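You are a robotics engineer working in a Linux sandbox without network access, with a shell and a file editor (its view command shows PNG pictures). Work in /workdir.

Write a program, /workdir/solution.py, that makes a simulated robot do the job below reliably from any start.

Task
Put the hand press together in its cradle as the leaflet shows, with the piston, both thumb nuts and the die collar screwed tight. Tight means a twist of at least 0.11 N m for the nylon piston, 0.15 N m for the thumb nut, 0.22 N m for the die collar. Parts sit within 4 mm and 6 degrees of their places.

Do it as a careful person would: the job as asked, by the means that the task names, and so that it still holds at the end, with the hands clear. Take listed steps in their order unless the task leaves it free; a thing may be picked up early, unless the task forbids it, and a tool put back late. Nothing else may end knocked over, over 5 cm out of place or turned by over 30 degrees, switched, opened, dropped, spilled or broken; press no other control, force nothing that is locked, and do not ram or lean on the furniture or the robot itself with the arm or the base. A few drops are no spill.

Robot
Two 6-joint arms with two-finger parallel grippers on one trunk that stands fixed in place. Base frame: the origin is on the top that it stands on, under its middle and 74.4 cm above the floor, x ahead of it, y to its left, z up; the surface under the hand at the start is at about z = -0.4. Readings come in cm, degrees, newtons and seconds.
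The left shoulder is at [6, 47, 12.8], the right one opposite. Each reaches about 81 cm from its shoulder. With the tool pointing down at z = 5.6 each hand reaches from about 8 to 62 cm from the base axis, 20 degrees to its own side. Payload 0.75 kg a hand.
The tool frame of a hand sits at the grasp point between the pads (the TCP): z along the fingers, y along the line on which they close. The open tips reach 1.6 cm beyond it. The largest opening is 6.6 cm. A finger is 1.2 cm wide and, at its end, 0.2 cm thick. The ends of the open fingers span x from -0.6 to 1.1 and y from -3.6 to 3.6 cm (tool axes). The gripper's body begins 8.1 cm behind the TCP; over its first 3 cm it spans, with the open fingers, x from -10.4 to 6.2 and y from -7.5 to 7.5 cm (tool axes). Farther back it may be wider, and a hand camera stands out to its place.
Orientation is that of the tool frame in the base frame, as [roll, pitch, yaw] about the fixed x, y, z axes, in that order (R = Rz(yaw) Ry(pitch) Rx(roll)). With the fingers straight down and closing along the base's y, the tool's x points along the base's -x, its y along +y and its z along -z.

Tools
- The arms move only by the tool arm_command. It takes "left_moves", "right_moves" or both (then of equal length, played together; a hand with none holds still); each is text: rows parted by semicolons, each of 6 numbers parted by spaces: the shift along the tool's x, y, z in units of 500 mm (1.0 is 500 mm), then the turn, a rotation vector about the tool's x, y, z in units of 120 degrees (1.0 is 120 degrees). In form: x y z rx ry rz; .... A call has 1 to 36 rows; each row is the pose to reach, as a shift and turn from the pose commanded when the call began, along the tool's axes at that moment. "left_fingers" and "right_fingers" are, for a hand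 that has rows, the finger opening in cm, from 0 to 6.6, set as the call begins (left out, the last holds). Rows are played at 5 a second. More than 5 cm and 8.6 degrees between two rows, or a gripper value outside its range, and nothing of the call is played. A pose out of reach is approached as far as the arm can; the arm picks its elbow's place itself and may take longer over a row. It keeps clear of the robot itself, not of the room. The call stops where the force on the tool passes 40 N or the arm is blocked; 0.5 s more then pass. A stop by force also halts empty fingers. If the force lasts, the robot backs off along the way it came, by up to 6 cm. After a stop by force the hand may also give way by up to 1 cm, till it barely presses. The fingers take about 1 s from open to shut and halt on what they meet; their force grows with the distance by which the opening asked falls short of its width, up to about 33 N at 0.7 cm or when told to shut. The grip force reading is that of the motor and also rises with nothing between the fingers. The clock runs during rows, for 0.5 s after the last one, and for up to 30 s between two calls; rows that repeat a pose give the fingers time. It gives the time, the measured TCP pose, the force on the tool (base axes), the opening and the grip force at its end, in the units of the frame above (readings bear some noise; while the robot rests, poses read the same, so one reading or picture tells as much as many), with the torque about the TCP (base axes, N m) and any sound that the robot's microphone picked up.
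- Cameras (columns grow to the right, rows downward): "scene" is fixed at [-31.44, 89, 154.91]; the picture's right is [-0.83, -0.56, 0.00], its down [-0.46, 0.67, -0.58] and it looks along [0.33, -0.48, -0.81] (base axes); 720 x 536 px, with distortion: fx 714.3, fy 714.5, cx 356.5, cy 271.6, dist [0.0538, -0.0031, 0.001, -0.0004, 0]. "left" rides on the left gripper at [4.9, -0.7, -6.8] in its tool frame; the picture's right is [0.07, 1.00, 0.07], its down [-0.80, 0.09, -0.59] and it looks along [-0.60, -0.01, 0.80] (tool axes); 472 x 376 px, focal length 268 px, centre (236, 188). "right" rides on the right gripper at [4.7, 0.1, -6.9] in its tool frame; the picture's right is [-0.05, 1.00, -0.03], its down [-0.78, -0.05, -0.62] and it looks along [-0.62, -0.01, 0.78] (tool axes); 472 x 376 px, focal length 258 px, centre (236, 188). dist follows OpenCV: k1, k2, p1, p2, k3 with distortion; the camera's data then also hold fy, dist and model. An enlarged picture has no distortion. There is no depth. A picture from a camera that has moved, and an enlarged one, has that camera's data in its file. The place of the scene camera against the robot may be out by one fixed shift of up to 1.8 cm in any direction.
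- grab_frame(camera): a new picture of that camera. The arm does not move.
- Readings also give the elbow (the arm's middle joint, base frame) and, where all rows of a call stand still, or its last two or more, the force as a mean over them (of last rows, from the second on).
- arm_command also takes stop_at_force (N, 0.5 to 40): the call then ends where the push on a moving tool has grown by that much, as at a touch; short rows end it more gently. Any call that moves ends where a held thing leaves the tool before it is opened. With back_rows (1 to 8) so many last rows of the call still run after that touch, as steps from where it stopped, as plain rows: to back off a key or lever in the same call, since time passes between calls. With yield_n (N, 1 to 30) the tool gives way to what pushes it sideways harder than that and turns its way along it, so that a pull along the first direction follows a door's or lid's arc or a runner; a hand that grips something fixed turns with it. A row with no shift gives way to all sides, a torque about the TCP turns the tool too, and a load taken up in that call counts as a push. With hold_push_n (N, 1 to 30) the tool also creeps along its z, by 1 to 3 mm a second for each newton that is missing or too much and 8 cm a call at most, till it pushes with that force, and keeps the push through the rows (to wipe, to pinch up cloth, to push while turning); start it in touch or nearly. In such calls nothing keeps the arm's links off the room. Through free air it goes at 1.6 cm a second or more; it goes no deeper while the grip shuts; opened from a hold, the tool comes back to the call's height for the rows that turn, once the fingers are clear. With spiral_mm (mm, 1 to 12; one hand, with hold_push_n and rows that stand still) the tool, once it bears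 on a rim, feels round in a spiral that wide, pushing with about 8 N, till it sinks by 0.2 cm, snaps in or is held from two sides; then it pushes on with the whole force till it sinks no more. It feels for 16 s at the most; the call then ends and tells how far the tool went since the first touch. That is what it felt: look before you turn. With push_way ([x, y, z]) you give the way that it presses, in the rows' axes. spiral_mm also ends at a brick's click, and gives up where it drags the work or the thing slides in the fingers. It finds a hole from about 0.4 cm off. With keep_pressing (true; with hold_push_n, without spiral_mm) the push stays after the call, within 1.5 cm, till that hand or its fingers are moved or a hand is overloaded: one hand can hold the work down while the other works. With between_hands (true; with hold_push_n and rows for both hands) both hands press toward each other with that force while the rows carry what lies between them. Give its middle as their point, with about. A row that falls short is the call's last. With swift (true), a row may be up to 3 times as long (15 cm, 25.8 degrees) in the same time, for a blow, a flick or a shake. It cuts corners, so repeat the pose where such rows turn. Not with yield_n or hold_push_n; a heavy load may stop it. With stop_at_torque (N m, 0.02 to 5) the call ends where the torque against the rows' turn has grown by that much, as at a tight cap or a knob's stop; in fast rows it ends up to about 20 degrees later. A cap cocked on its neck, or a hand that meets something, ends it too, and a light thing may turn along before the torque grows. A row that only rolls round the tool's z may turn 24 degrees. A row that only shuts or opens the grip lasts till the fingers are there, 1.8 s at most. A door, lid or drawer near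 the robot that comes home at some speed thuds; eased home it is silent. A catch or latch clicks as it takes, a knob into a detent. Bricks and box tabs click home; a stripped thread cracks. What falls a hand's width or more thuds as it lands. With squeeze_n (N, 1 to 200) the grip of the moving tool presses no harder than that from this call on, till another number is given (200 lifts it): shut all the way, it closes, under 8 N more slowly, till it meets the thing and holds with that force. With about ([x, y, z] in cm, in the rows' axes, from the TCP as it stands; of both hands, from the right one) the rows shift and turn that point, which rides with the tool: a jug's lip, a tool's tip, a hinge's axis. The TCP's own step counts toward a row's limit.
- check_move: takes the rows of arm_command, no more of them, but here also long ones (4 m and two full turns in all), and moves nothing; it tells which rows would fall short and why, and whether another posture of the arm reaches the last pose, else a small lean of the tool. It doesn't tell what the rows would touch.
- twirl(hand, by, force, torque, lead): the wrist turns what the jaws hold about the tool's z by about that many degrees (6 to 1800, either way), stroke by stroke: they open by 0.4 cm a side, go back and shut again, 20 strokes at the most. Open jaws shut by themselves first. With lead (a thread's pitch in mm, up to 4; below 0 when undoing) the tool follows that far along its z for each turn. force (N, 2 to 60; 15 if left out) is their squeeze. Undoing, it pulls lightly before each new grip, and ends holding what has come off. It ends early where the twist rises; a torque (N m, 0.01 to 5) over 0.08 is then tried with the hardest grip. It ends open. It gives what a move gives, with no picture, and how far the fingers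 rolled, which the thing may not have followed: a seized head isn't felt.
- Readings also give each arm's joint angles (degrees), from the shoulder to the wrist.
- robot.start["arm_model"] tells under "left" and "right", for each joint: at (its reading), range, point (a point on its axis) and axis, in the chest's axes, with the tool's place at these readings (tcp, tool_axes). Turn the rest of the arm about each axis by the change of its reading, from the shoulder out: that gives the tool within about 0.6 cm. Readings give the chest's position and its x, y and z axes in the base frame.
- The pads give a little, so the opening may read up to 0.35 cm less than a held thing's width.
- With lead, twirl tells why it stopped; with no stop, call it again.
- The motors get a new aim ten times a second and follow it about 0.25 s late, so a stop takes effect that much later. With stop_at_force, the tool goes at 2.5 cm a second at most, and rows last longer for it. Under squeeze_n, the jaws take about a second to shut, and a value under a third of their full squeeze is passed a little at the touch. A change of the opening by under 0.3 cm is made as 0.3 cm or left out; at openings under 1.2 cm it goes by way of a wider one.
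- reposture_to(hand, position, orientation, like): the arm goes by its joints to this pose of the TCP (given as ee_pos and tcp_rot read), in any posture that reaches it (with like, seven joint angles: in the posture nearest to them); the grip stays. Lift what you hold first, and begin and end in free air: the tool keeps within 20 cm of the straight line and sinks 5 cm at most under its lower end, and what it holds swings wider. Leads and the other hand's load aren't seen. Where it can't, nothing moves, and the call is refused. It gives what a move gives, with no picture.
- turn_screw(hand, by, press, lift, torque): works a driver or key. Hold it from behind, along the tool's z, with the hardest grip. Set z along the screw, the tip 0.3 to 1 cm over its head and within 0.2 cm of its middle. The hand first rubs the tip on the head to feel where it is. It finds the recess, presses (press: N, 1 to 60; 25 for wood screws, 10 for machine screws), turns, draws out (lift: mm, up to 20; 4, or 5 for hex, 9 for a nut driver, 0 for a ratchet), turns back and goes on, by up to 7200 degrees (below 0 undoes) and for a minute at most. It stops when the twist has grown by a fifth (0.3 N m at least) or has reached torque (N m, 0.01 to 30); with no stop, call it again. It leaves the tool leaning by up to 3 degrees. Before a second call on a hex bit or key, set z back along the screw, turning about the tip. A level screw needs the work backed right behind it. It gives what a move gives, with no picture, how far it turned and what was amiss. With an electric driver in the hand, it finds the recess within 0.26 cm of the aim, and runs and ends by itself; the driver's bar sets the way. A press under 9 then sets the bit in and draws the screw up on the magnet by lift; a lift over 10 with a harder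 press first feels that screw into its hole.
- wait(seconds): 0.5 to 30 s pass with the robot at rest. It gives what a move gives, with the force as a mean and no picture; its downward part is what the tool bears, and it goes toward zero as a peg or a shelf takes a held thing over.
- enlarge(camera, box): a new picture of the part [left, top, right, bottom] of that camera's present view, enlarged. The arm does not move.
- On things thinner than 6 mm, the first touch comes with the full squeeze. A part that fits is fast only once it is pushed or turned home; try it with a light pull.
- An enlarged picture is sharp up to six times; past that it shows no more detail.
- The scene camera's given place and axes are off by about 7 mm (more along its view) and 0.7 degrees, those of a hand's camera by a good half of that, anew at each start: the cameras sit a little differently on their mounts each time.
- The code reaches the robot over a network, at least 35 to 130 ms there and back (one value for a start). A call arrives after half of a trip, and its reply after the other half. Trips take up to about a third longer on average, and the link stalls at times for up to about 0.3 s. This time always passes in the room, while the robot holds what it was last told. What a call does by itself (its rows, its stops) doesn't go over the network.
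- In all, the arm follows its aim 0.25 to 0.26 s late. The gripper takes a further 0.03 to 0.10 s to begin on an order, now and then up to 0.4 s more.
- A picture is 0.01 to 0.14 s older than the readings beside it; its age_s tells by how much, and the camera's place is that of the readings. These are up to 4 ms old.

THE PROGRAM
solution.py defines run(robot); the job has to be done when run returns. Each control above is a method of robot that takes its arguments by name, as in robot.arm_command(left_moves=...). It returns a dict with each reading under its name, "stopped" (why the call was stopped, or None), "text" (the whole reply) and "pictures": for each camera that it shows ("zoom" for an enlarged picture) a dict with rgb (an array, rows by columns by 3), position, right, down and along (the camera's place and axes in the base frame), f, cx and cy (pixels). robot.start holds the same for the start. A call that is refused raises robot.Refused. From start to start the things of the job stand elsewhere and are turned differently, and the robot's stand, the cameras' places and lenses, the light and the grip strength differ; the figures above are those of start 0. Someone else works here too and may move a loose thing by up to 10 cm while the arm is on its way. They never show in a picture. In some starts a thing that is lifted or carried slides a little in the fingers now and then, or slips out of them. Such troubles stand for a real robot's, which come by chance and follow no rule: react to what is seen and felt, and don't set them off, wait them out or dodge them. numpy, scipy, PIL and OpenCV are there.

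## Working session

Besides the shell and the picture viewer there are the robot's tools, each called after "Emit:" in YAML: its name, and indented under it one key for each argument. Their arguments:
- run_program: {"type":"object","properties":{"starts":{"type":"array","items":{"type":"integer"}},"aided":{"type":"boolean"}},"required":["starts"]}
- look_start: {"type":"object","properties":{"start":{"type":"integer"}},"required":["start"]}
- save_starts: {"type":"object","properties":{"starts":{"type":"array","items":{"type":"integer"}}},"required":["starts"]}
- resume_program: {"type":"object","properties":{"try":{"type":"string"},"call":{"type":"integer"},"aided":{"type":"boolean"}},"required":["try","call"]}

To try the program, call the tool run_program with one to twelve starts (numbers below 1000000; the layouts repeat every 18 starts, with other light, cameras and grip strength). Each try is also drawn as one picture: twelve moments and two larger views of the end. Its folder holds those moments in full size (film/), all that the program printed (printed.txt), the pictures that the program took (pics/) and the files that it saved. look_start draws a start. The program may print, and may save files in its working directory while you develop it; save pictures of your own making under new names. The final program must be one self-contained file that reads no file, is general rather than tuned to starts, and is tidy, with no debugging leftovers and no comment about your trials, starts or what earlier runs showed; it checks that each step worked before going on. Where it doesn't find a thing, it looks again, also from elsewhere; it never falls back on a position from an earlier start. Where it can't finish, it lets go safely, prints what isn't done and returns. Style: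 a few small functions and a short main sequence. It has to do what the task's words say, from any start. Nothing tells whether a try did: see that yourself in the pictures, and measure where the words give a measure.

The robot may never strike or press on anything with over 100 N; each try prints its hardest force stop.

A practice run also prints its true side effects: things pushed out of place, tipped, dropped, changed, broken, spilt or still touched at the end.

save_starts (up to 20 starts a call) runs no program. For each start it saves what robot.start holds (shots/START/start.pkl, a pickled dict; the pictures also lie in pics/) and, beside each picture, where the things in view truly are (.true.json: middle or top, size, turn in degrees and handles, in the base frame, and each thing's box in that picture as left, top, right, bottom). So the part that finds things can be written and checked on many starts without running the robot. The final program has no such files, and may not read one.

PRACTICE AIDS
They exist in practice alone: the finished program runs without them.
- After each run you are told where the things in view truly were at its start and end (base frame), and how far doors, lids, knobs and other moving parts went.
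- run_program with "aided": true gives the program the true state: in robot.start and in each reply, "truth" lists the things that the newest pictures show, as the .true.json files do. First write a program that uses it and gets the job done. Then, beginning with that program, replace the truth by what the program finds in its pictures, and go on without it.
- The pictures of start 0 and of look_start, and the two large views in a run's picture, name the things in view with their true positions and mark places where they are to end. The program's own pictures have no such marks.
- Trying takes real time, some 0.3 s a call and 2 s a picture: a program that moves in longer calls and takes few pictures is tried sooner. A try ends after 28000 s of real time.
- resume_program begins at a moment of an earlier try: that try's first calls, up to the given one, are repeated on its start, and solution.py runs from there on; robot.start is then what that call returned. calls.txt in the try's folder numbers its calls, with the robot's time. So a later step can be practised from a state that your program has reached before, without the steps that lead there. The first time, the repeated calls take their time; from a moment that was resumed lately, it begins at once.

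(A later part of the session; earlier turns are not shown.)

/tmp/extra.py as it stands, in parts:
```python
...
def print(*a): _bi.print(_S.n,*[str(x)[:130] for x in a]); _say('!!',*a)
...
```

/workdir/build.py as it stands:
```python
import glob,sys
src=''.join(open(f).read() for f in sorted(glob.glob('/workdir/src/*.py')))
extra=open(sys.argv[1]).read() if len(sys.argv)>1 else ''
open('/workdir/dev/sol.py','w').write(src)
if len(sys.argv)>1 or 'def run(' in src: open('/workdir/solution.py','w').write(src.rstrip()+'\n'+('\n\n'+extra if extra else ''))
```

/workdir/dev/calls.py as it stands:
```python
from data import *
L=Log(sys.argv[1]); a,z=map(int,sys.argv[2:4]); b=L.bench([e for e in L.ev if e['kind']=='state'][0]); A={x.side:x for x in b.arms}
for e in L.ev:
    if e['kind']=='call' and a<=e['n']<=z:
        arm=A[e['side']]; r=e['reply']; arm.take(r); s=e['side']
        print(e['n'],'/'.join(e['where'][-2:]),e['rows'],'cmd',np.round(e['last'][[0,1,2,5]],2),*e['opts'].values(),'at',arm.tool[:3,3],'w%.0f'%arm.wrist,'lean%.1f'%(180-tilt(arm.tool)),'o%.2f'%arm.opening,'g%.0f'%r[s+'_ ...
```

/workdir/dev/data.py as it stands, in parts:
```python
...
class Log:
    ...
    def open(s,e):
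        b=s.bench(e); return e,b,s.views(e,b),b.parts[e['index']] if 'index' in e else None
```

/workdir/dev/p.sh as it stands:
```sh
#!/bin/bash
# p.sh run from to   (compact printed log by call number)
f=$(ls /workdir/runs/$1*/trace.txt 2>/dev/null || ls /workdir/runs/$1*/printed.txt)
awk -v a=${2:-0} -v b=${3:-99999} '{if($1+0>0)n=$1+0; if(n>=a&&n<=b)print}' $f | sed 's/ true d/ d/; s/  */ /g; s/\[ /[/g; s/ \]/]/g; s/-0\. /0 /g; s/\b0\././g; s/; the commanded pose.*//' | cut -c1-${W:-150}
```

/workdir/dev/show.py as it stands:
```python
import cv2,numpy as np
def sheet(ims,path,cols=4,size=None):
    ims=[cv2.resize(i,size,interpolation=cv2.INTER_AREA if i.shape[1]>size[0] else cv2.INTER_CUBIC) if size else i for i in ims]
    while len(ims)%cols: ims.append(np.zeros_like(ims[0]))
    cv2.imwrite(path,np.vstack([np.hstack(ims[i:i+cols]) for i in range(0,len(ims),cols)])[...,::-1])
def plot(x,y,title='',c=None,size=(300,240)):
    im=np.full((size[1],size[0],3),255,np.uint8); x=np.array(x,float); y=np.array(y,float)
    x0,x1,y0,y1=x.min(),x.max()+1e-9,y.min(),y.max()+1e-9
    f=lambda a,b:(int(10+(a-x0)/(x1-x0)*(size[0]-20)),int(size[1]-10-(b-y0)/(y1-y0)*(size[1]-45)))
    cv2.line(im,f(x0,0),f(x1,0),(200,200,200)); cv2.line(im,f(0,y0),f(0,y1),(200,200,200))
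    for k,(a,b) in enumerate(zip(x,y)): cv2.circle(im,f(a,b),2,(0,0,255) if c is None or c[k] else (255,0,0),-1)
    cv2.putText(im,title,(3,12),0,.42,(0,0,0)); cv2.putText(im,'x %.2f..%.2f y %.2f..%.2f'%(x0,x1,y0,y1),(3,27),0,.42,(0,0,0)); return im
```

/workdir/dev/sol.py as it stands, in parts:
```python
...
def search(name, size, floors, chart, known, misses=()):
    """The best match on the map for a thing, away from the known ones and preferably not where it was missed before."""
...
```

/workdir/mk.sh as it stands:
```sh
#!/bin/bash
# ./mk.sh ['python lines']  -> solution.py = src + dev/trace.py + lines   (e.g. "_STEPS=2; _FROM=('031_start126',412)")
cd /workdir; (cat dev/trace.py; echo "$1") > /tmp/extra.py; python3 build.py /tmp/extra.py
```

```bash
cd /workdir && cat > dev/sheet.py <<'E'
import sys,glob,cv2,numpy as np,re
run,a,b=sys.argv[1],int(sys.argv[2]),int(sys.argv[3]); mode=sys.argv[4] if len(sys.argv)>4 else 'one'
fs=sorted((int(re.search(r'(\d+)_zoom',f).group(1)),f) for f in glob.glob(f'/workdir/runs/{run}/pics/*_zoom.png'))
fs=[x for x in fs if a<=x[0]<=b]; ims=[]
if mode=='wide':
    k=0
    while k+3<len(fs):
        if fs[k+3][0]==fs[k][0]+3:
            t=[cv2.imread(f) for _,f in fs[k:k+4]]; ims.append((fs[k][0],np.vstack([np.hstack(t[:2]),np.hstack(t[2:])]))); k+=4
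        else: k+=1
else: ims=[(n,cv2.imread(f)) for n,f in fs]
step=int(sys.argv[5]) if len(sys.argv)>5 else 1
ims=ims[::step][:20]; C=4 if len(ims)>6 else min(3,len(ims)); W=1600//C; out=[]
for n,im in ims:
    im=cv2.resize(im,(W,int(W*.8)),interpolation=cv2.INTER_AREA); cv2.putText(im,str(n),(5,22),0,.7,(0,255,0),2); out.append(im)
while len(out)%C: out.append(out[0]*0)
cv2.imwrite('/tmp/a.png',np.vstack([np.hstack(out[i:i+C]) for i in range(0,len(out),C)])); print([n for n,_ in ims])
E
python3 dev/sheet.py 060_start346 1925 1960 one; cp /tmp/a.png /tmp/b.png; python3 dev/sheet.py 060_start347 180 470 wide 2
```

```text
[1930, 1931, 1932, 1933, 1934, 1936, 1937, 1938, 1939, 1940, 1942, 1943, 1944, 1945, 1946]
[184, 194, 205, 224, 247, 266, 277, 303, 320, 334, 358, 369, 387, 403, 423, 447, 457]
```

View /tmp/b.png

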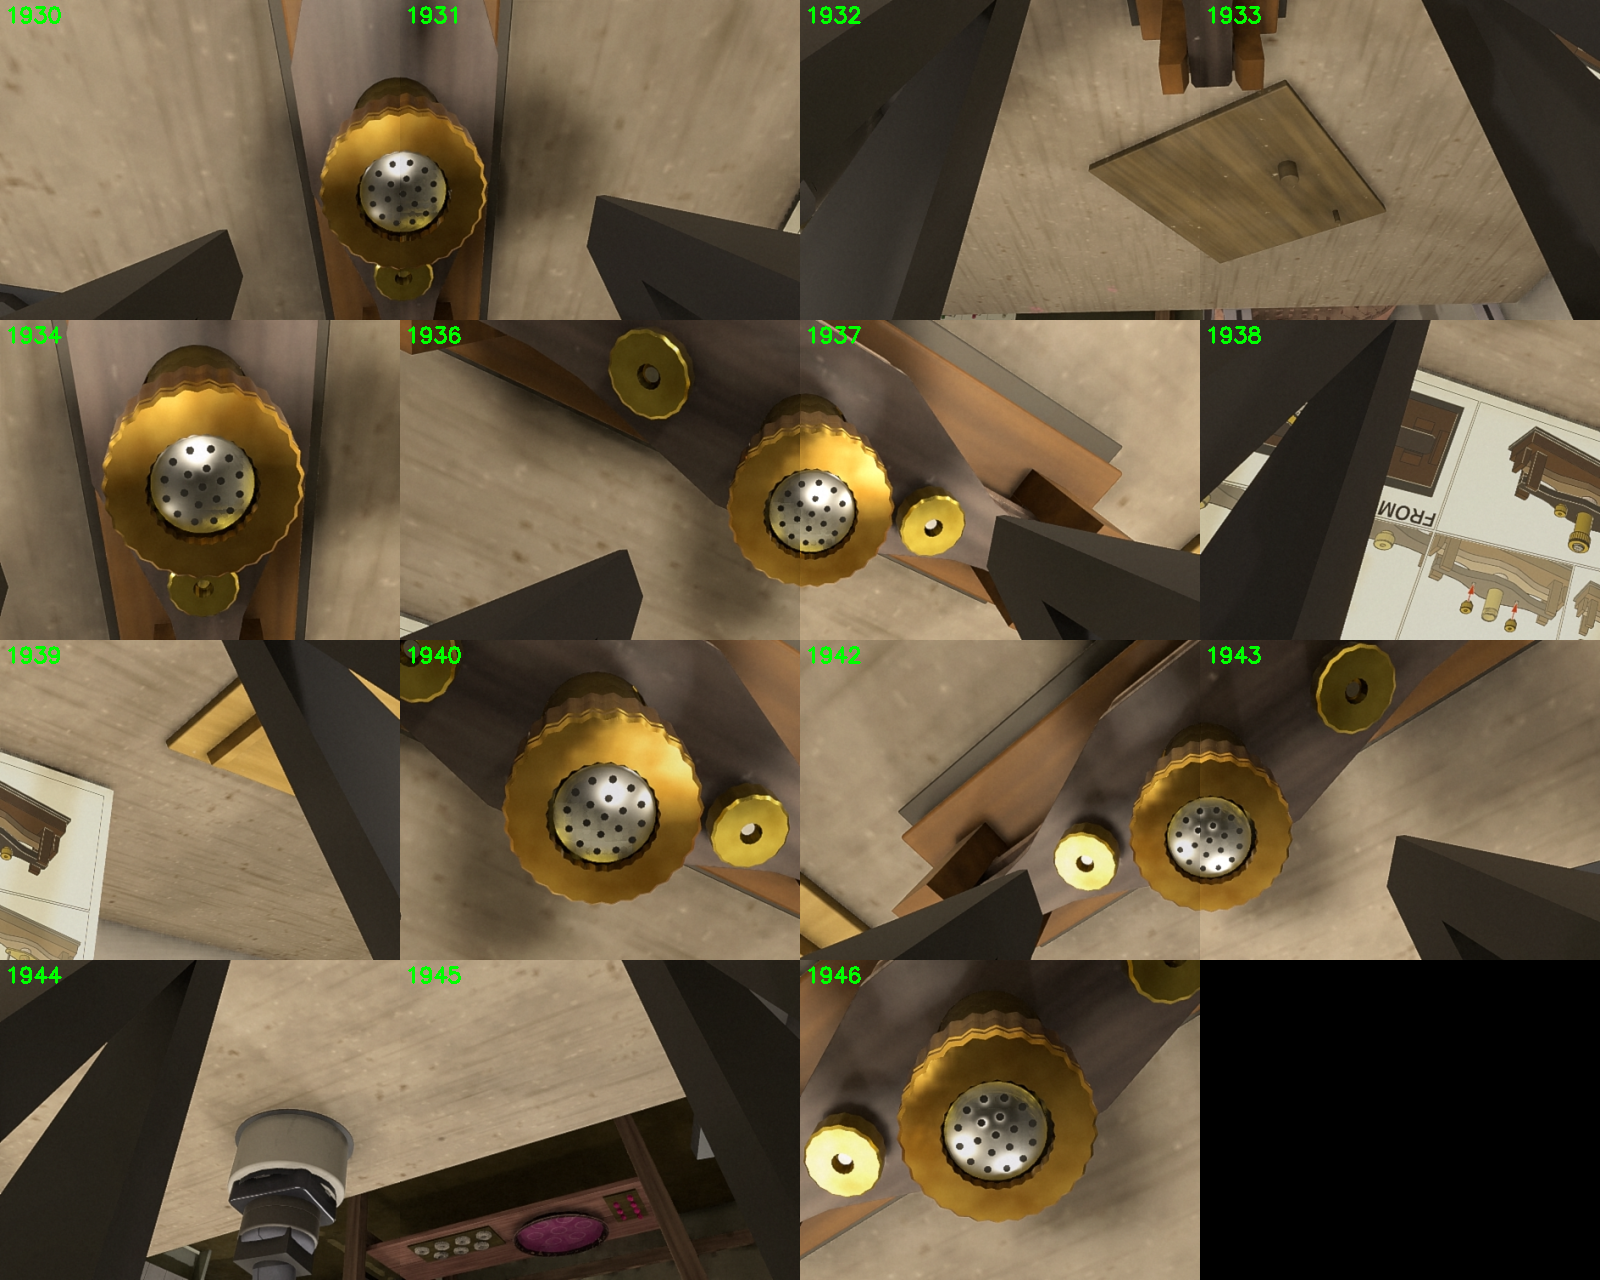

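View /tmp/a.png

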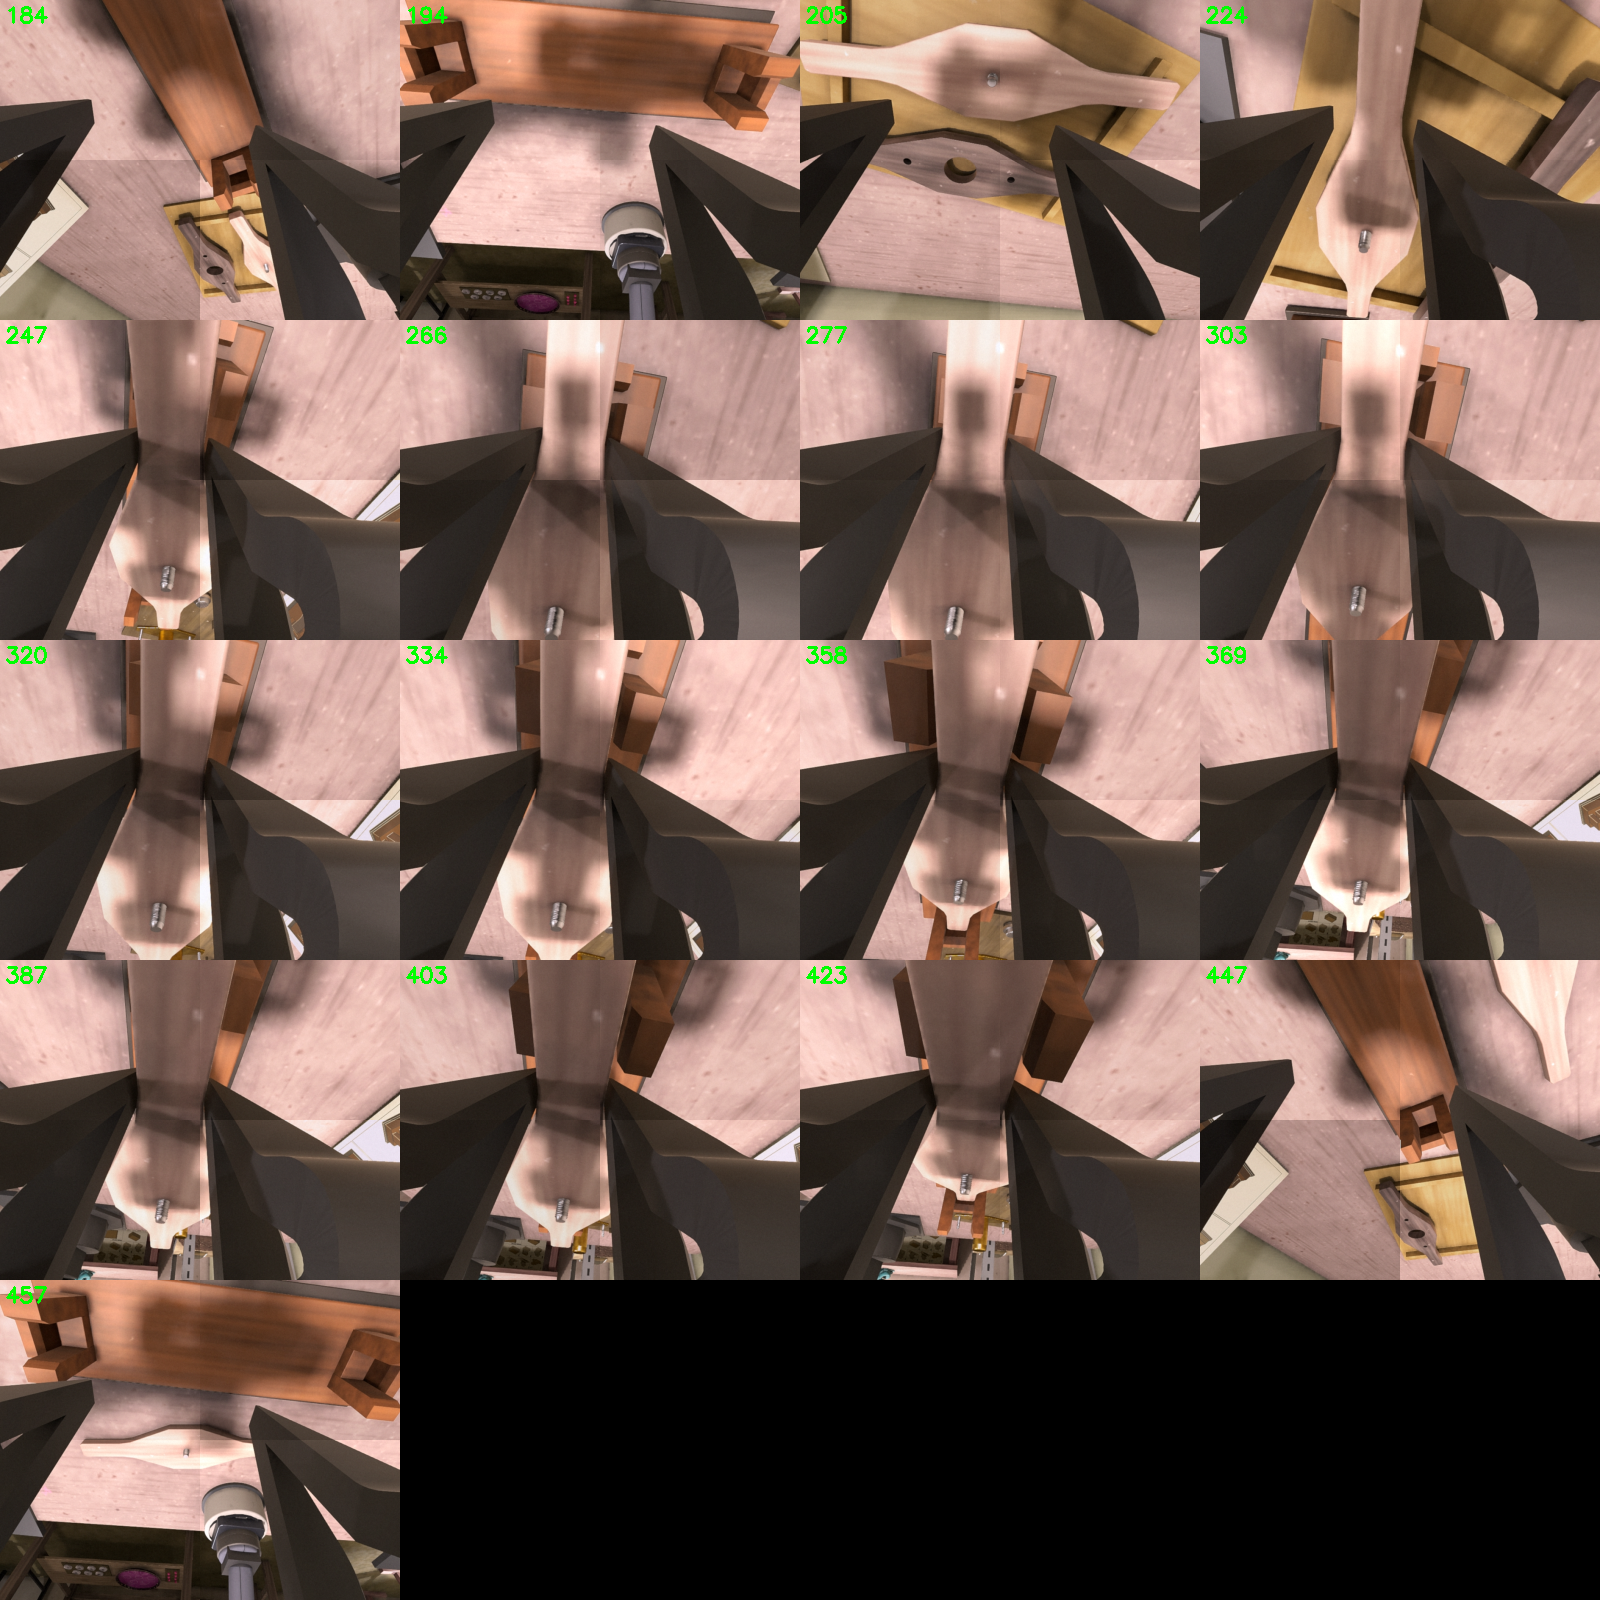

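```bash
cd /workdir && ./mk.sh "_STEPS=1; _TRIES=10"; sed -n '225,280p' runs/060_start347/calls.txt | tr '\n' ';'
```

```text
225 256.7 s enlarge;226 256.8 s enlarge;227 256.8 s enlarge;228 259.0 s arm_command;229 260.8 s arm_command;230 265.2 s arm_command;231 269.6 s arm_command;232 274.0 s arm_command;233 278.4 s arm_command;234 282.8 s arm_command;235 287.1 s arm_command;236 291.5 s arm_command;237 291.6 s enlarge;238 291.6 s enlarge;239 291.7 s enlarge;240 291.8 s enlarge;241 293.4 s arm_command;242 294.6 s arm_command;243 295.6 s arm_command;244 295.6 s enlarge;245 295.7 s enlarge;246 295.8 s enlarge;247 295.8 s enlarge;248 296.1 s enlarge;249 296.2 s enlarge;250 296.3 s enlarge;251 296.3 s enlarge;252 298.5 s arm_command;253 300.5 s arm_command;254 304.9 s arm_command;255 309.2 s arm_command;256 313.6 s arm_command;257 318.0 s arm_command;258 322.4 s arm_command;259 326.8 s arm_command;260 331.2 s arm_command;261 331.2 s enlarge;262 331.3 s enlarge;263 331.4 s enlarge;264 331.4 s enlarge;265 332.6 s arm_command;266 333.8 s arm_command;267 341.0 s arm_command;268 342.0 s arm_command;269 349.2 s arm_command;270 350.1 s arm_command;271 350.2 s enlarge;272 350.2 s enlarge;273 350.3 s enlarge;274 350.4 s enlarge;275 351.8 s arm_command;276 359.0 s arm_command;277 359.9 s arm_command;278 367.1 s arm_command;279 368.1 s arm_command;280 368.2 s enlarge;
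```

Emit:
run_program:
  starts: [347]
  aided: true

```text
start 347: the program ran to its end; ended at 304 s after 287 calls; force stops 0; side effects: none; picture: runs/061_start347/film.png
truly, at the start (base frame, cm): pale press bar middle [26.3, 48.0, 2.7], turned 96.0 degrees; brass barrel middle [31.7, -29.6, 3.7], turned -5.0 degrees; dark press bar middle [35.9, 46.5, 2.0], turned 90.0 degrees; steel die middle [35.4, -13.6, 1.1], turned -171.0 degrees; nylon piston middle [44.3, -33.2, 1.5], turned 28.0 degrees; thumb nut middle [27.4, -13.5, 1.1], turned 152.0 degrees; thumb nut middle [42.2, -14.4, 1.1], turned 48.0 degrees; die collar middle [44.1, -18.1, 1.2], turned -113.0 degrees; press cradle middle [25.7, 9.9, 4.4], turned -87.0 degrees; brass parts board middle [34.8, -23.6, 0.7], turned -99.0 degrees; hand press leaflet middle [59.7, 4.1, 12.8], turned -91.0 degrees; ribbed bar board middle [30.4, 47.4, 0.5], turned -99.0 degrees
truly, at the end (base frame, cm): pale press bar middle [25.7, 9.8, 5.3], turned 93.0 degrees; brass barrel middle [31.7, -29.6, 3.7], turned -5.0 degrees; dark press bar middle [35.9, 46.5, 2.0], turned 90.0 degrees; steel die middle [35.4, -13.6, 1.1], turned -171.0 degrees; nylon piston middle [44.3, -33.2, 1.5], turned 28.0 degrees; thumb nut middle [27.4, -13.5, 1.1], turned 152.0 degrees; press cradle middle [25.7, 9.9, 4.4], turned -87.0 degrees; hand press leaflet middle [59.7, 4.1, 12.8], turned -91.0 degrees; brass parts board middle [34.8, -23.6, 0.7], turned -99.0 degrees; pink food colour bottle middle [48.2, -73.9, 40.2], turned -87.0 degrees; ribbed bar board middle [30.4, 47.4, 0.5], turned -99.0 degrees
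287 DEV ABORT
287 end real 296 cpu 47 rss 437
```

```bash
cd /workdir && W=170 dev/p.sh 061_start347 && diff <(cut -d' ' -f4 runs/060_start347/calls.txt | head -287) <(cut -d' ' -f4 runs/061_start347/calls.txt) | head -10
```

```text
 160 162 scan 30
 160 162 marks 5861
 160 162 survey table -.39 size 1.074 real 161 crad .67 (26,10) t0 | dark .69 (37,46) t1 | pale .71 (27,48) t1 | barr .83 (32,-30) t0 | pist .77 (44,-33) t104 | coll .78 
 160 162 ===== pale bar real 161
 160 162 attempt
 175 200 see l cradle 3 m0.69 at [26.05 9.86 4.51] moved [-.02 .01 .05] tilt .5 d[.3 0 .1] tilt 0 yaw -87.0
 190 210 see l pale bar 3 m0.68 at [26.99 47.96 2.79] moved [. .01 .1] tilt 1.2 d[.7 0 .1] tilt 0 yaw 96.0
 191 210 pick left pale bar lean 0 strain .7
 197 229 home 1 [-.04 .09 .03] [.1 -.1 -.2] elbow 141
 201 229 see l pale bar 1 m0.75 at [26.99 47.91 2.7] moved [. -.05 -.09] tilt .1 d[.7 -.1 .] tilt 0 yaw 96.0
 208 238 sink 2.83 True [-.01 -.01 -2.8] push 3
 214 241 hand pale bar m0.70 open .18 shift [-.03 .03 .1] turn [.4 .4 .] d[.6 -.1 .] tilt 1 yaw 97.0
 221 250 hand pale bar m0.69 open .18 shift [-.12 .02 .73] turn [.2 4.4 -.] d[.4 -.2 -.] tilt 6 yaw 93.0
 225 250 see l cradle 1 m0.67 at [26.07 9.86 4.43] moved [.02 0 -.09] tilt .3 d[.4 0 .] tilt 0 yaw -87.0
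 231 271 home 4 [-.06 . -.06] [.2 .1 .1] elbow 115
 235 271 hand pale bar m0.77 open .18 shift [-.07 0 .58] turn [-.8 3.8 .] d[.4 0 .] tilt 4 yaw 94.0
 239 276 sink 1.42 True [.1 -.01 -1.51] push 3
 243 276 hand pale bar m0.76 open .18 shift [.02 -.04 .04] turn [.1 .1 .] d[.3 0 .] tilt 4 yaw 93.0
 253 288 sink 3.68 True [.08 -.08 -3.8] push 4
 257 288 hand pale bar m0.77 open .18 shift [-.04 -.02 -.44] turn [.2 -3. .1] d[.4 -.1 -.] tilt 1 yaw 93.0
 257 288 lower pale bar True height .17
 287 303 see l cradle 3 m0.69 at [26.05 9.85 4.5] moved [0 -.01 -.02] tilt .4 d[.3 0 .1] tilt 0 yaw -87.0
 287 303 see l pale bar 3 m0.85 at [26.07 9.7 5.37] moved [.06 -.15 -.03] tilt 1.0 d[.4 -.1 .1] tilt 0 yaw 93.0
 287 303 finish pale bar True [-.14 -.08 -.03] tilt 1.0 yaw -.0
 287 303 !! DEV ABORT
 287 303 !! end real 296 cpu 47 rss 437
198d197
< arm_command
219d217
< arm_command
234,236d231
< arm_command
< arm_command
< arm_command
243a239
> arm_command
```

```bash
cd /workdir && cat dev/data.py | head -40; cat > dev/t_droop.py <<'E'
import glob,re,numpy as np,sys
from data import events
for f in sorted(glob.glob('/workdir/runs/0[456][0-9]_start*/trace.txt')):
    run=f.split('/')[-2]
    if run[:3] not in('047','048','052','054','057','061'): continue
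    L=open(f).read().split('\n'); size=[re.search(r'size (\S+)',l).group(1) for l in L if 'survey table' in l]
    out=[]; prev=''; cur=None
    for l in L:
        w=l.split()
        if len(w)<3: continue
        if w[2]=='pick' and 'bar' in l: cur=[w[3][0]+w[4][0],[],w[0]]; out.append(cur); contact=False; first=True
        elif w[2]=='pick' or w[2]=='attempt': cur=None
        elif cur is not None:
            if w[2]=='hand':
                t=np.array(re.search(r'turn \[([^\]]*)\]',l).group(1).split(),float)
                if not contact: cur[1].append(t[1])
                first=False
            elif w[2]=='sink' and not first: contact=True
            elif w[2]=='!!': cur[1].append(99 if 'left the tool' in l else 77)
    big=[c for c in out if c[1] and max(np.abs(c[1]))>0.9]
    if big: print(run,size,' | '.join('%s@%s %s'%(c[0],c[2],' '.join('%g'%x for x in c[1])) for c in big))
E
cd dev && python3 t_droop.py; ls -d /workdir/runs/{047,048,052,054,057}_* | wc -l; cd ..; python3 dev/calls.py 061_start347 207 222 | cut -c1-200; python3 dev/sheet.py 060_start347 470 1000 wide 4
```

```text
import sys,glob,pickle,types,os,time
sys.path.insert(0,'/workdir/dev')
from sol import *
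from show import sheet
np.set_printoptions(precision=2,suppress=True,linewidth=220)
NAMES={'pale press bar':'pale bar','dark press bar':'dark bar','brass barrel':'barrel','steel die':'die','nylon piston':'piston','thumb nut':'nut','die collar':'collar','press cradle':'cradle'}
def truth(n):
    import json
    out=[]
    for k in (n%18,n%18+18):
      for c in ('scene','right','left'):
        for t in json.load(open(f'/workdir/shots/{k}/pics/000_{c}.true.json'))['things']:
            if not any(o['name']==t['name'] and norm(np.subtract(o['centre'],t['centre']))<.5 for o in out): out.append(t)
    for t in out: t['kind']=NAMES.get(t['name'])
    return out
def survey(n,cal=True):
    st,log=pickle.load(open(glob.glob(f'/workdir/runs/00[78]_start{n}/log.pkl')[0],'rb'))
    rb=types.SimpleNamespace(start=st); arms={s:Arm(rb,s) for s in('right','left')}; views=[]; z=None
    if cal:
        x,z=pickle.load(open(f'/workdir/dev/cal/{n}.pkl','rb'))
        for s in arms: arms[s].errors=x[s]
    for k,p in enumerate(log):
        if n<117 and k==0: continue
        a=arms[p['side']]; a.joints=p['q']; a.opening=p['opening']; views.append(View(a,p,p['rgb']))
    return arms,views,z
def true_things(n,dz=0):
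    out=[]; tr=truth(n); s=[t['size'][0]/31.2 for t in tr if t['kind']=='cradle'][0]
    for t in tr:
        if t['kind']: out.append((t,s))
    return out
def draw(view,things,k=1,col=(0,255,255),im=None,occl=True):
    if im is None: im=cv2.resize(view.rgb,None,fx=k,fy=k,interpolation=cv2.INTER_CUBIC)
    for th in things:
        P=th.edges(view,[o for o in things if o is not th] if occl else [])[0]
        for u in view.project(P): cv2.circle(im,tuple(int(a) for a in ((u+.5)*k-.5)*16),16,col,-1,cv2.LINE_AA,4)
    return im
def crop(view,things,size=240,pad=1.3):
    th=things[0]; u=view.project(th.outer(th.shape.corners)); c=(u.min(0)+u.max(0))/2; h=(u.max(0)-u.min(0)).max()/2*pad; k=size/2/h
    M=np.array([[k,0,size/2-k*c[0]],[0,k,size/2-k*c[1]]]); im=cv2.warpAffine(view.rgb,M,(size,size),flags=cv2.INTER_CUBIC)
    for t in things:
047_start254 ['1.005'] rb@603 -1 0.2 0.1
047_start256 ['0.985'] rp@250 -1.2 0.1 0.2 | rb@604 -1.7 0.1 0.1 | rd@779 -1.3 0.1 0.1
047_start257 ['1.076'] rb@535 -1.8 -0.3 | lb@614 -1.7 -0.1 -0.1
047_start258 ['0.997'] rp@254 -1 -0.1 0.2 | rb@709 -1.6 0.1 -0 | rd@886 -0.7 2.6 0.2
047_start259 ['1.044'] ld@671 0.1 99 | ld@795 99
047_start260 ['1.009'] rb@522 -1.2 0.1
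047_start261 ['1.027'] lb@620 -1.5 -0.1 | lb@696 -1.3 -0 -0
047_start262 ['0.997'] rb@538 -0.5 -0.2 99 | lb@607 -1 99 | lb@665 -1.4 0.1 -0.1 | ld@778 0.4 2.8 0.3
047_start264 ['0.999'] rb@608 -1 99 | ld@868 0.2 2.6 0.2
047_start266 ['1.014'] rd@792 1.2 0.3 0.4
047_start268 ['0.981'] rb@547 -1.9 -0.1 | lb@625 -1.8 0.1 -0.1 | ld@736 -0.2 99
047_start269 ['1.030'] lp@189 -0.2 99 | rb@878 -1.5 -0 | lb@958 -1.2 0 0.5
048_start270 ['0.998'] rb@534 77 | ld@697 0.1 99 | ld@760 0.5 -0.1 2.4
048_start271 ['1.077'] lp@189 0.2 4 0.4 | rb@538 -1.1 -0 | lb@598 -1.3 -0.1 | lb@674 -1.3 0.1 0.2
048_start272 ['1.004'] rb@600 -1.2 -0.1 0
048_start273 ['1.012'] rb@691 -1.9 -0.1 0.2
048_start275 ['1.077'] rb@527 -1.1 -0.2 | lb@603 -1.4 -0.2 0.1
048_start278 ['1.009'] lp@191 0.5 99 | rb@688 -3.5 -0.1 | lb@743 -1.2 -0.2 | lb@818 -1.8 0 -0
048_start279 ['1.025'] rb@572 -1.1 -0.2 | lb@625 -1.1 -0.4 | lb@699 -1.8 0.1 0
048_start280 ['0.996'] lb@604 -1.2 0 0
048_start285 ['1.086'] lp@195 0 0.5 1.1 0 0.6 | rb@561 -2.9 0.1 -0.4
048_start287 ['1.029'] rb@790 -2.2 -0.2 | lb@925 -1.2 0.1 -0
052_start289 ['1.078'] lb@594 -1 -0.1 | lb@668 -1.7 -0.2 -0.1
052_start292 ['0.987'] rb@600 -1.2 -0.1 0.1 | rd@773 -1 11.3 0.6
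052_start294 ['0.997'] rb@641 -1.3 -0 0.1 | rd@818 -0.9 99 | rd@959 -0.3 -0.1 0.4 77
052_start296 ['1.007'] rb@532 -1.1 0.1 | rb@600 -1.1 -0.3 | lb@693 -1.3 -0 -0.1
052_start297 ['1.026'] lp@192 0.5 2.7 1.9 -0.1 0.3 | lb@645 -1.2 -0 | lb@718 -1.1 -0.2 -0.1 | ld@824 -0.1 0.1 0.2 77
052_start300 ['1.000'] lp@192 0.2 4.7 0.3 | rb@608 -1.2 -0.2 | lb@684 -1.1 -0 0
052_start301 ['0.981'] rb@598 -1.2 0.1 | lb@674 -1.4 -0 -0.1
052_start302 ['1.016'] rp@259 1 0.4 0.2 | rd@779 1.1 0.2 0.2
052_start304 ['0.980'] lp@191 -0.3 4.4 2.4 | rb@524 -1 -0.3 | lb@600 -1.2 0 -0.5 | ld@711 0.1 3.1 0.6
052_start305 ['1.029'] rb@634 -1.4 0.1 | lb@769 -1.3 0.1 -0.1
054_start306 ['0.999'] rb@533 77
054_start307 ['1.077'] rb@582 -1 -0.3 | lb@645 -1 -0.1 | lb@724 -1.3 -0.1 -0.2
054_start308 ['1.002'] rp@239 -1.3 0.1 | rb@661 -1 0.1 -0.1
054_start309 ['1.013'] lp@177 -0.1 99 | lp@221 0.2 7.7 | rp@294 -1.5 0.1 0.2 | rb@670 -1.2 0.3 -0.3 | ld@767 0.2 2.7
054_start310 ['0.986'] rp@251 -1.2 0.3 0.2 | rb@606 -1.3 0.3 -0
054_start311 ['1.076'] lb@600 -1.4 -0.2 0.1 | ld@707 0.4 -0 1.7
054_start312 ['0.998'] rp@254 -0.3 2.9 0.3 | rb@599 -1.4 0.4 -0.1 | ld@691 -0.3 99 | ld@734 -1.1 0.2
054_start313 ['1.044'] rb@546 -1.1 0.4 -0.2 | ld@667 0.3 3.3 0.1
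054_start314 ['1.007'] rb@527 -1.4 -0.1 | lb@657 -1.9 0 0.1
054_start315 ['1.027'] rb@641 -1.4 -0.2 | lb@730 -1.2 0.2 -0.3
054_start316 ['0.996'] lb@601 -1.7 0.1 -0.1
054_start317 ['1.074'] lp@191 1.2 0.8 0.4 | rb@541 -1.4 0.1 -0 | ld@657 3 77 | ld@787 7.4 -0.1 77
057_start318 ['1.001'] lp@192 -0.2 0.2 77 | lp@276 -0.5 -0.2 77 | lp@365 -1.3 -0.1 77 | lp@448 77 | lp@561 -0.9 0.1 77 | lp@648 -0.9 0 77 | lp@730 -0.7 -0.1 77 | lp@817 99 | lp@869 -0.6 -0 77 | lp@961 -1.8 -0.1 -0 | rb@1444 -1 0.1 | lb@1519 -1.7 0.1 0
057_start319 ['0.981'] lp@190 -0.5 0.8 77 | lp@272 -0.5 0.8 77 | lp@359 -1.1 0.7 77 | lp@443 -0.6 1 77 | lp@528 -1.6 1 77 | lp@609 -0.5 0.6 77 | lp@689 -0.8 1.1 77 | lp@773 0.7 -0.3 77 | lp@860 1.3 -0.2 77 | lp@946 0.6 -0.2 77 | lp@1029 -1.1 0.6 77
057_start320 ['1.015'] rp@251 77 | rd@892 1.2 0.1 0.1
057_start321 ['1.084'] lp@252 -1.9 -0.4 | rp@336 -0.9 1 -0.1 | rb@687 -3.1 0.1 -0 | rd@910 77
057_start322 ['0.999'] lp@189 -0.4 99 | lp@297 -1.5 1.5 0.2 | lb@828 -1.3 0.1 -0
057_start323 ['1.029'] rb@629 -3.8 0 | lb@709 -1.5 -0.1 0
057_start324 ['0.997'] lp@190 -0.2 0.1 77
057_start325 ['1.077'] lp@190 0.1 -0.3 77 | lp@277 -1.4 -0.1 77 | lp@359 -1 -0.1 77 | lp@448 -0.9 -0.1 77 | lp@531 -0.9 -0 77 | lp@621 -1.3 -0.1 77 | lp@708 -1.1 -0 77 | lp@796 -1.4 -0 77 | lp@881 -1.1 -0.1 77 | lp@968 -1 -0.1 77 | lp@1053 -0.8 -0 77
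057_start326 ['1.004'] rp@257 -2 1 0.1 | rb@609 -1.2 0.1 0.1 | ld@702 -0.7 99
057_start327 ['1.013'] rp@255 0.1 0.1 77 | rp@342 -0.5 -1.3 77 | rp@424 0.4 -1.1 77 | rp@506 -0.3 -0.8 77 | rp@591 -0.8 -0.9 77 | rp@676 -0 -0.9 77 | rp@755 0 -1.1 77 | rp@834 0.2 -0.7 77 | rp@917 1.3 -0.4 77 | rp@997 77
057_start328 ['0.986'] lp@176 -1 0.1 | rb@598 -1.1 -0.1 -0.1
057_start329 ['1.075'] lp@190 0 99 | lb@663 -1.8 0.1 0
061_start347 ['1.074'] lp@191 0.4 4.4 3.8 77 77
60
207 sink/follow 3 cmd [ 0.01 -0.    0.4  -0.01] at [25.99 56.99  3.69] w112 lean1.4 o3.39 g0 F [ 2 -1  4] tw-0.01 
208 sink/follow 3 cmd [ 0.01 -0.    0.4  -0.01] at [25.99 57.    3.25] w112 lean1.4 o3.39 g0 F [2 0 3] tw-0.05 
209 take_hold/grip 4 cmd [0. 0. 0. 0.] 200 0.0 at [26.01 57.04  3.24] w111 lean1.4 o2.54 g33 F [0 0 3] tw0.01 
210 move/follow 5 cmd [-0.06  0.   -3.    0.08] at [25.54 56.75  5.47] w111 lean0.2 o2.54 g33 F [ 0  1 -7] tw-0.02 
215 move/follow 5 cmd [-0.22 -0.18 -7.53  0.21] at [25.59 56.83 12.87] w111 lean0.1 o2.54 g33 F [ 1  0 -5] tw0.02 
216 go/travel 25 cmd [-31.61   0.17  -0.12   2.71] at [29.23 25.14 14.03] w42 lean1.8 o2.54 g32 F [-5  4 -4] tw0.01 
217 go/travel 5 cmd [-5.34 -4.31  0.18  0.45] at [25.25 19.37 13.56] w30 lean2.2 o2.54 g33 F [-4  5 -3] tw-0.04 
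[470, 508, 528, 558, 581, 605, 626, 649, 693, 715, 741, 762, 784, 827, 850, 875, 896, 918, 950, 989]
```

View /tmp/a.png

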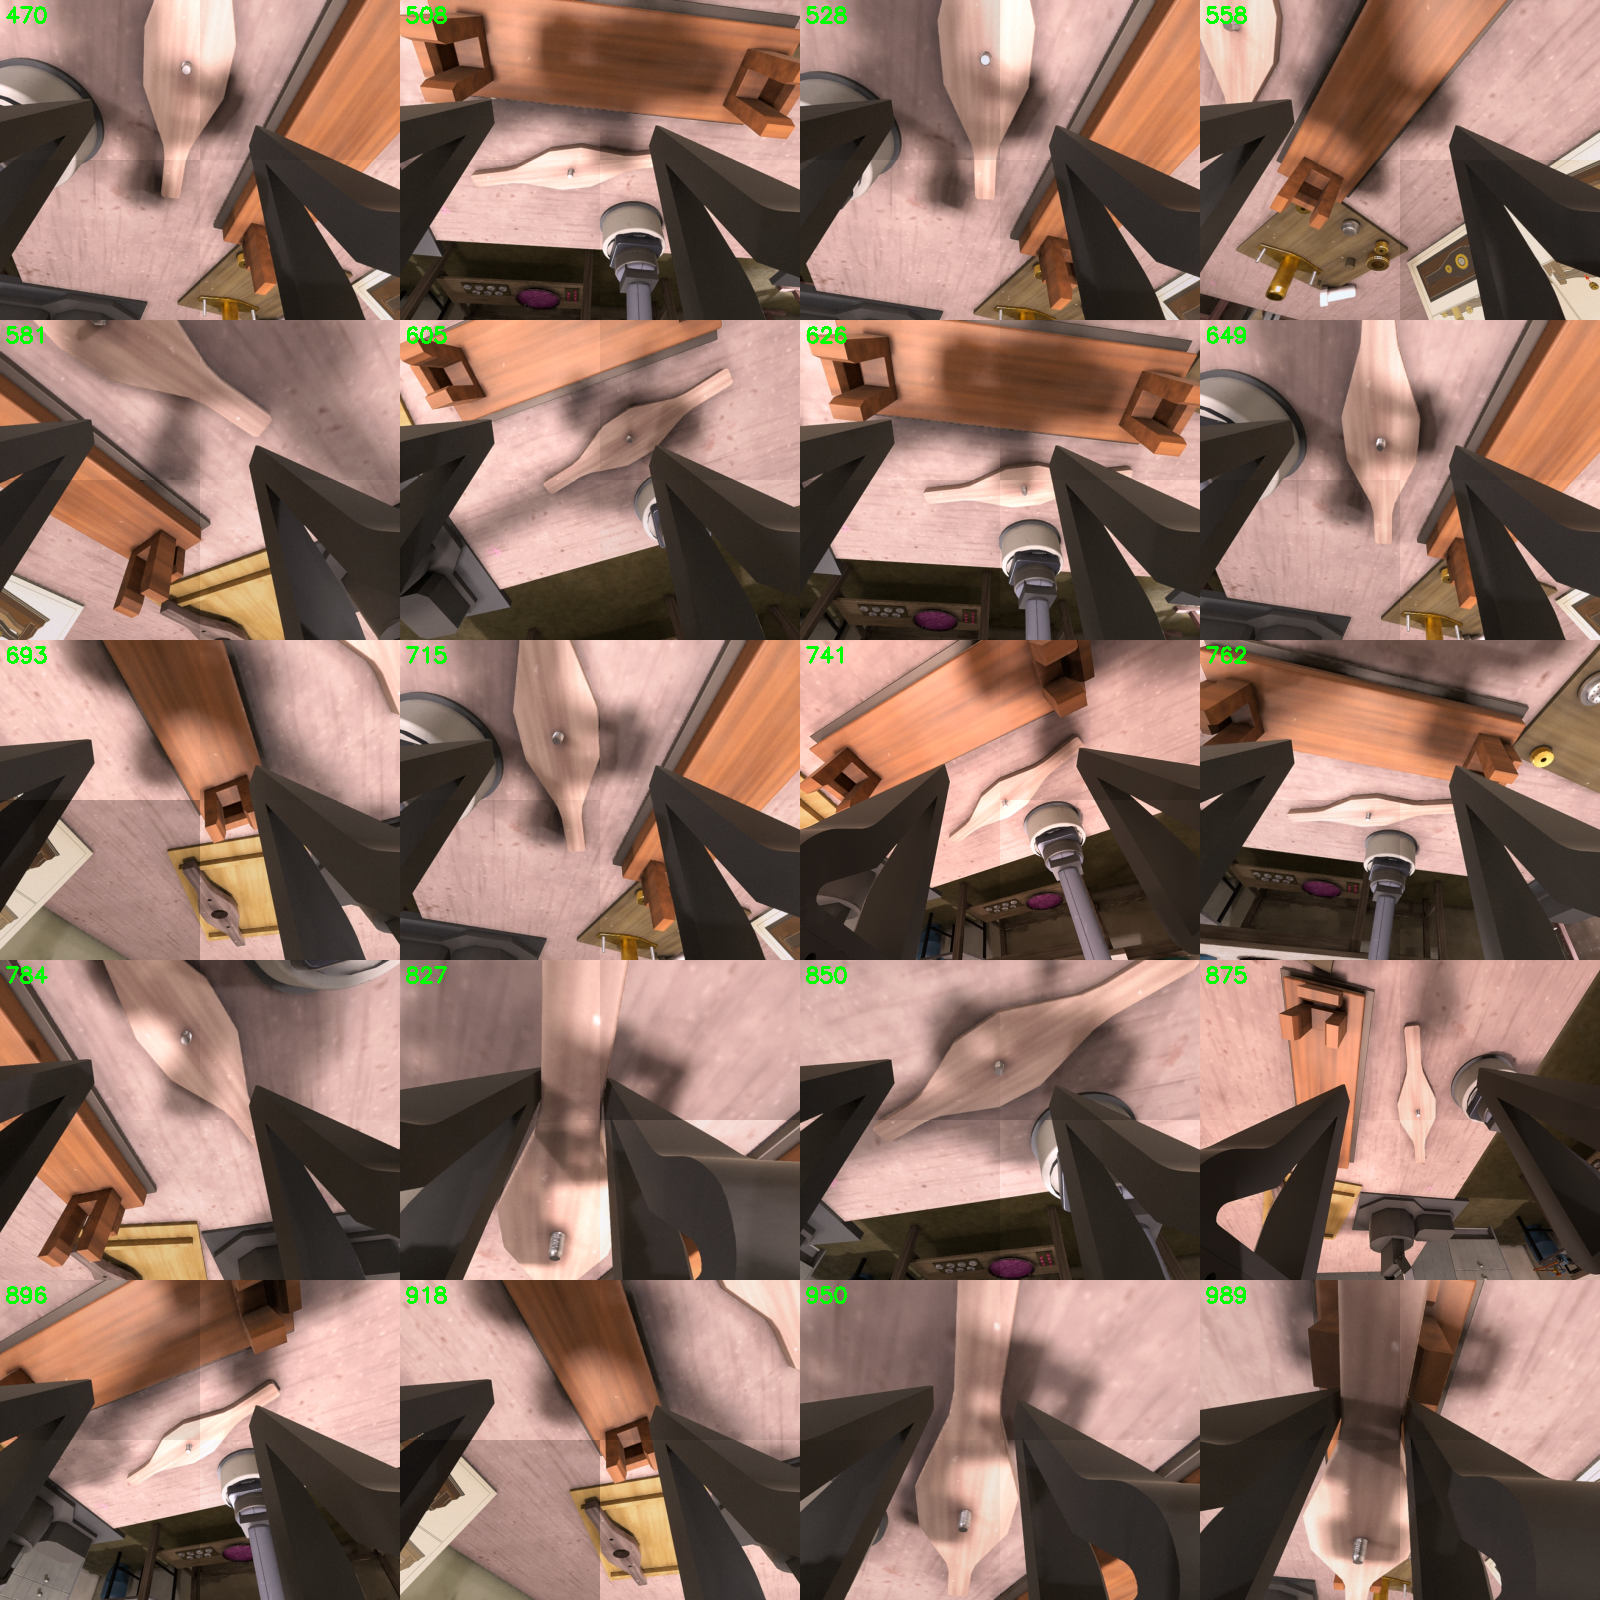

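```bash
cd /workdir; sed -i 's/W=1600\/\/C/W=1280\/\/C/' dev/sheet.py; python3 dev/sheet.py 060_start347 945 1130 wide 1; awk '$1>=945 && $1<=1130 {if($4=="arm_command")printf "%s:%.1f ",$1,$2-t; else if(p!="enlarge")printf "[E%s] ",$1; p=$4} {t=$2}' runs/060_start347/calls.txt
```

```text
[950, 965, 972, 976, 989, 1001, 1008, 1012, 1020, 1030, 1037, 1041, 1052, 1062, 1069, 1073, 1083, 1094, 1101, 1105]
945:7.2 946:1.0 [E947] 951:1.8 952:1.6 953:1.2 [E954] 962:1.8 963:2.0 964:4.4 965:4.4 [E966] 970:1.4 971:1.2 972:7.2 973:0.9 974:7.2 975:1.0 [E976] 980:1.8 981:1.4 982:1.0 [E983] 991:1.8 992:2.3 993:4.4 994:4.4 995:4.4 996:4.4 [E997] 1001:1.4 1002:1.1 1003:7.2 1004:1.0 1005:7.2 1006:1.1 [E1007] 1011:1.8 1012:1.4 1013:1.0 [E1014] 1022:2.0 1023:2.2 1024:4.4 1025:4.4 1026:4.3 1027:4.4 [E1028] 1032:1.4 1033:1.1 1034:7.2 1035:1.0 1036:7.2 1037:0.9 [E1038] 1042:1.8 1043:1.4 1044:1.0 [E1045] 1053:2.0 1054:1.9 1055:4.4 1056:4.4 1057:4.3 1058:4.4 [E1059] 1063:1.3 1064:1.2 1065:7.2 1066:1.0 1067:7.2 1068:0.9 [E1069] 1073:1.8 1074:1.4 1075:0.9 [E1076] 1084:2.0 1085:2.0 1086:4.4 1087:4.4 1088:4.4 1089:4.3 1090:4.4 [E1091] 1095:1.4 1096:1.1 1097:1.0 1098:7.2 1099:1.0 1100:7.2 1101:0.9 [E1102] 1106:1.6 1107:1.6 1108:1.5 1109:1.4 1110:3.0 1111:2.1 [E1112] 1116:2.4 1117:1.2 1118:1.1 1119:1.2 1120:1.0 1121:1.3 1122:1.2 1123:1.6 1124:1.4 1125:1.2 1126:5.6 1127:1.2 [E1128] 
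```

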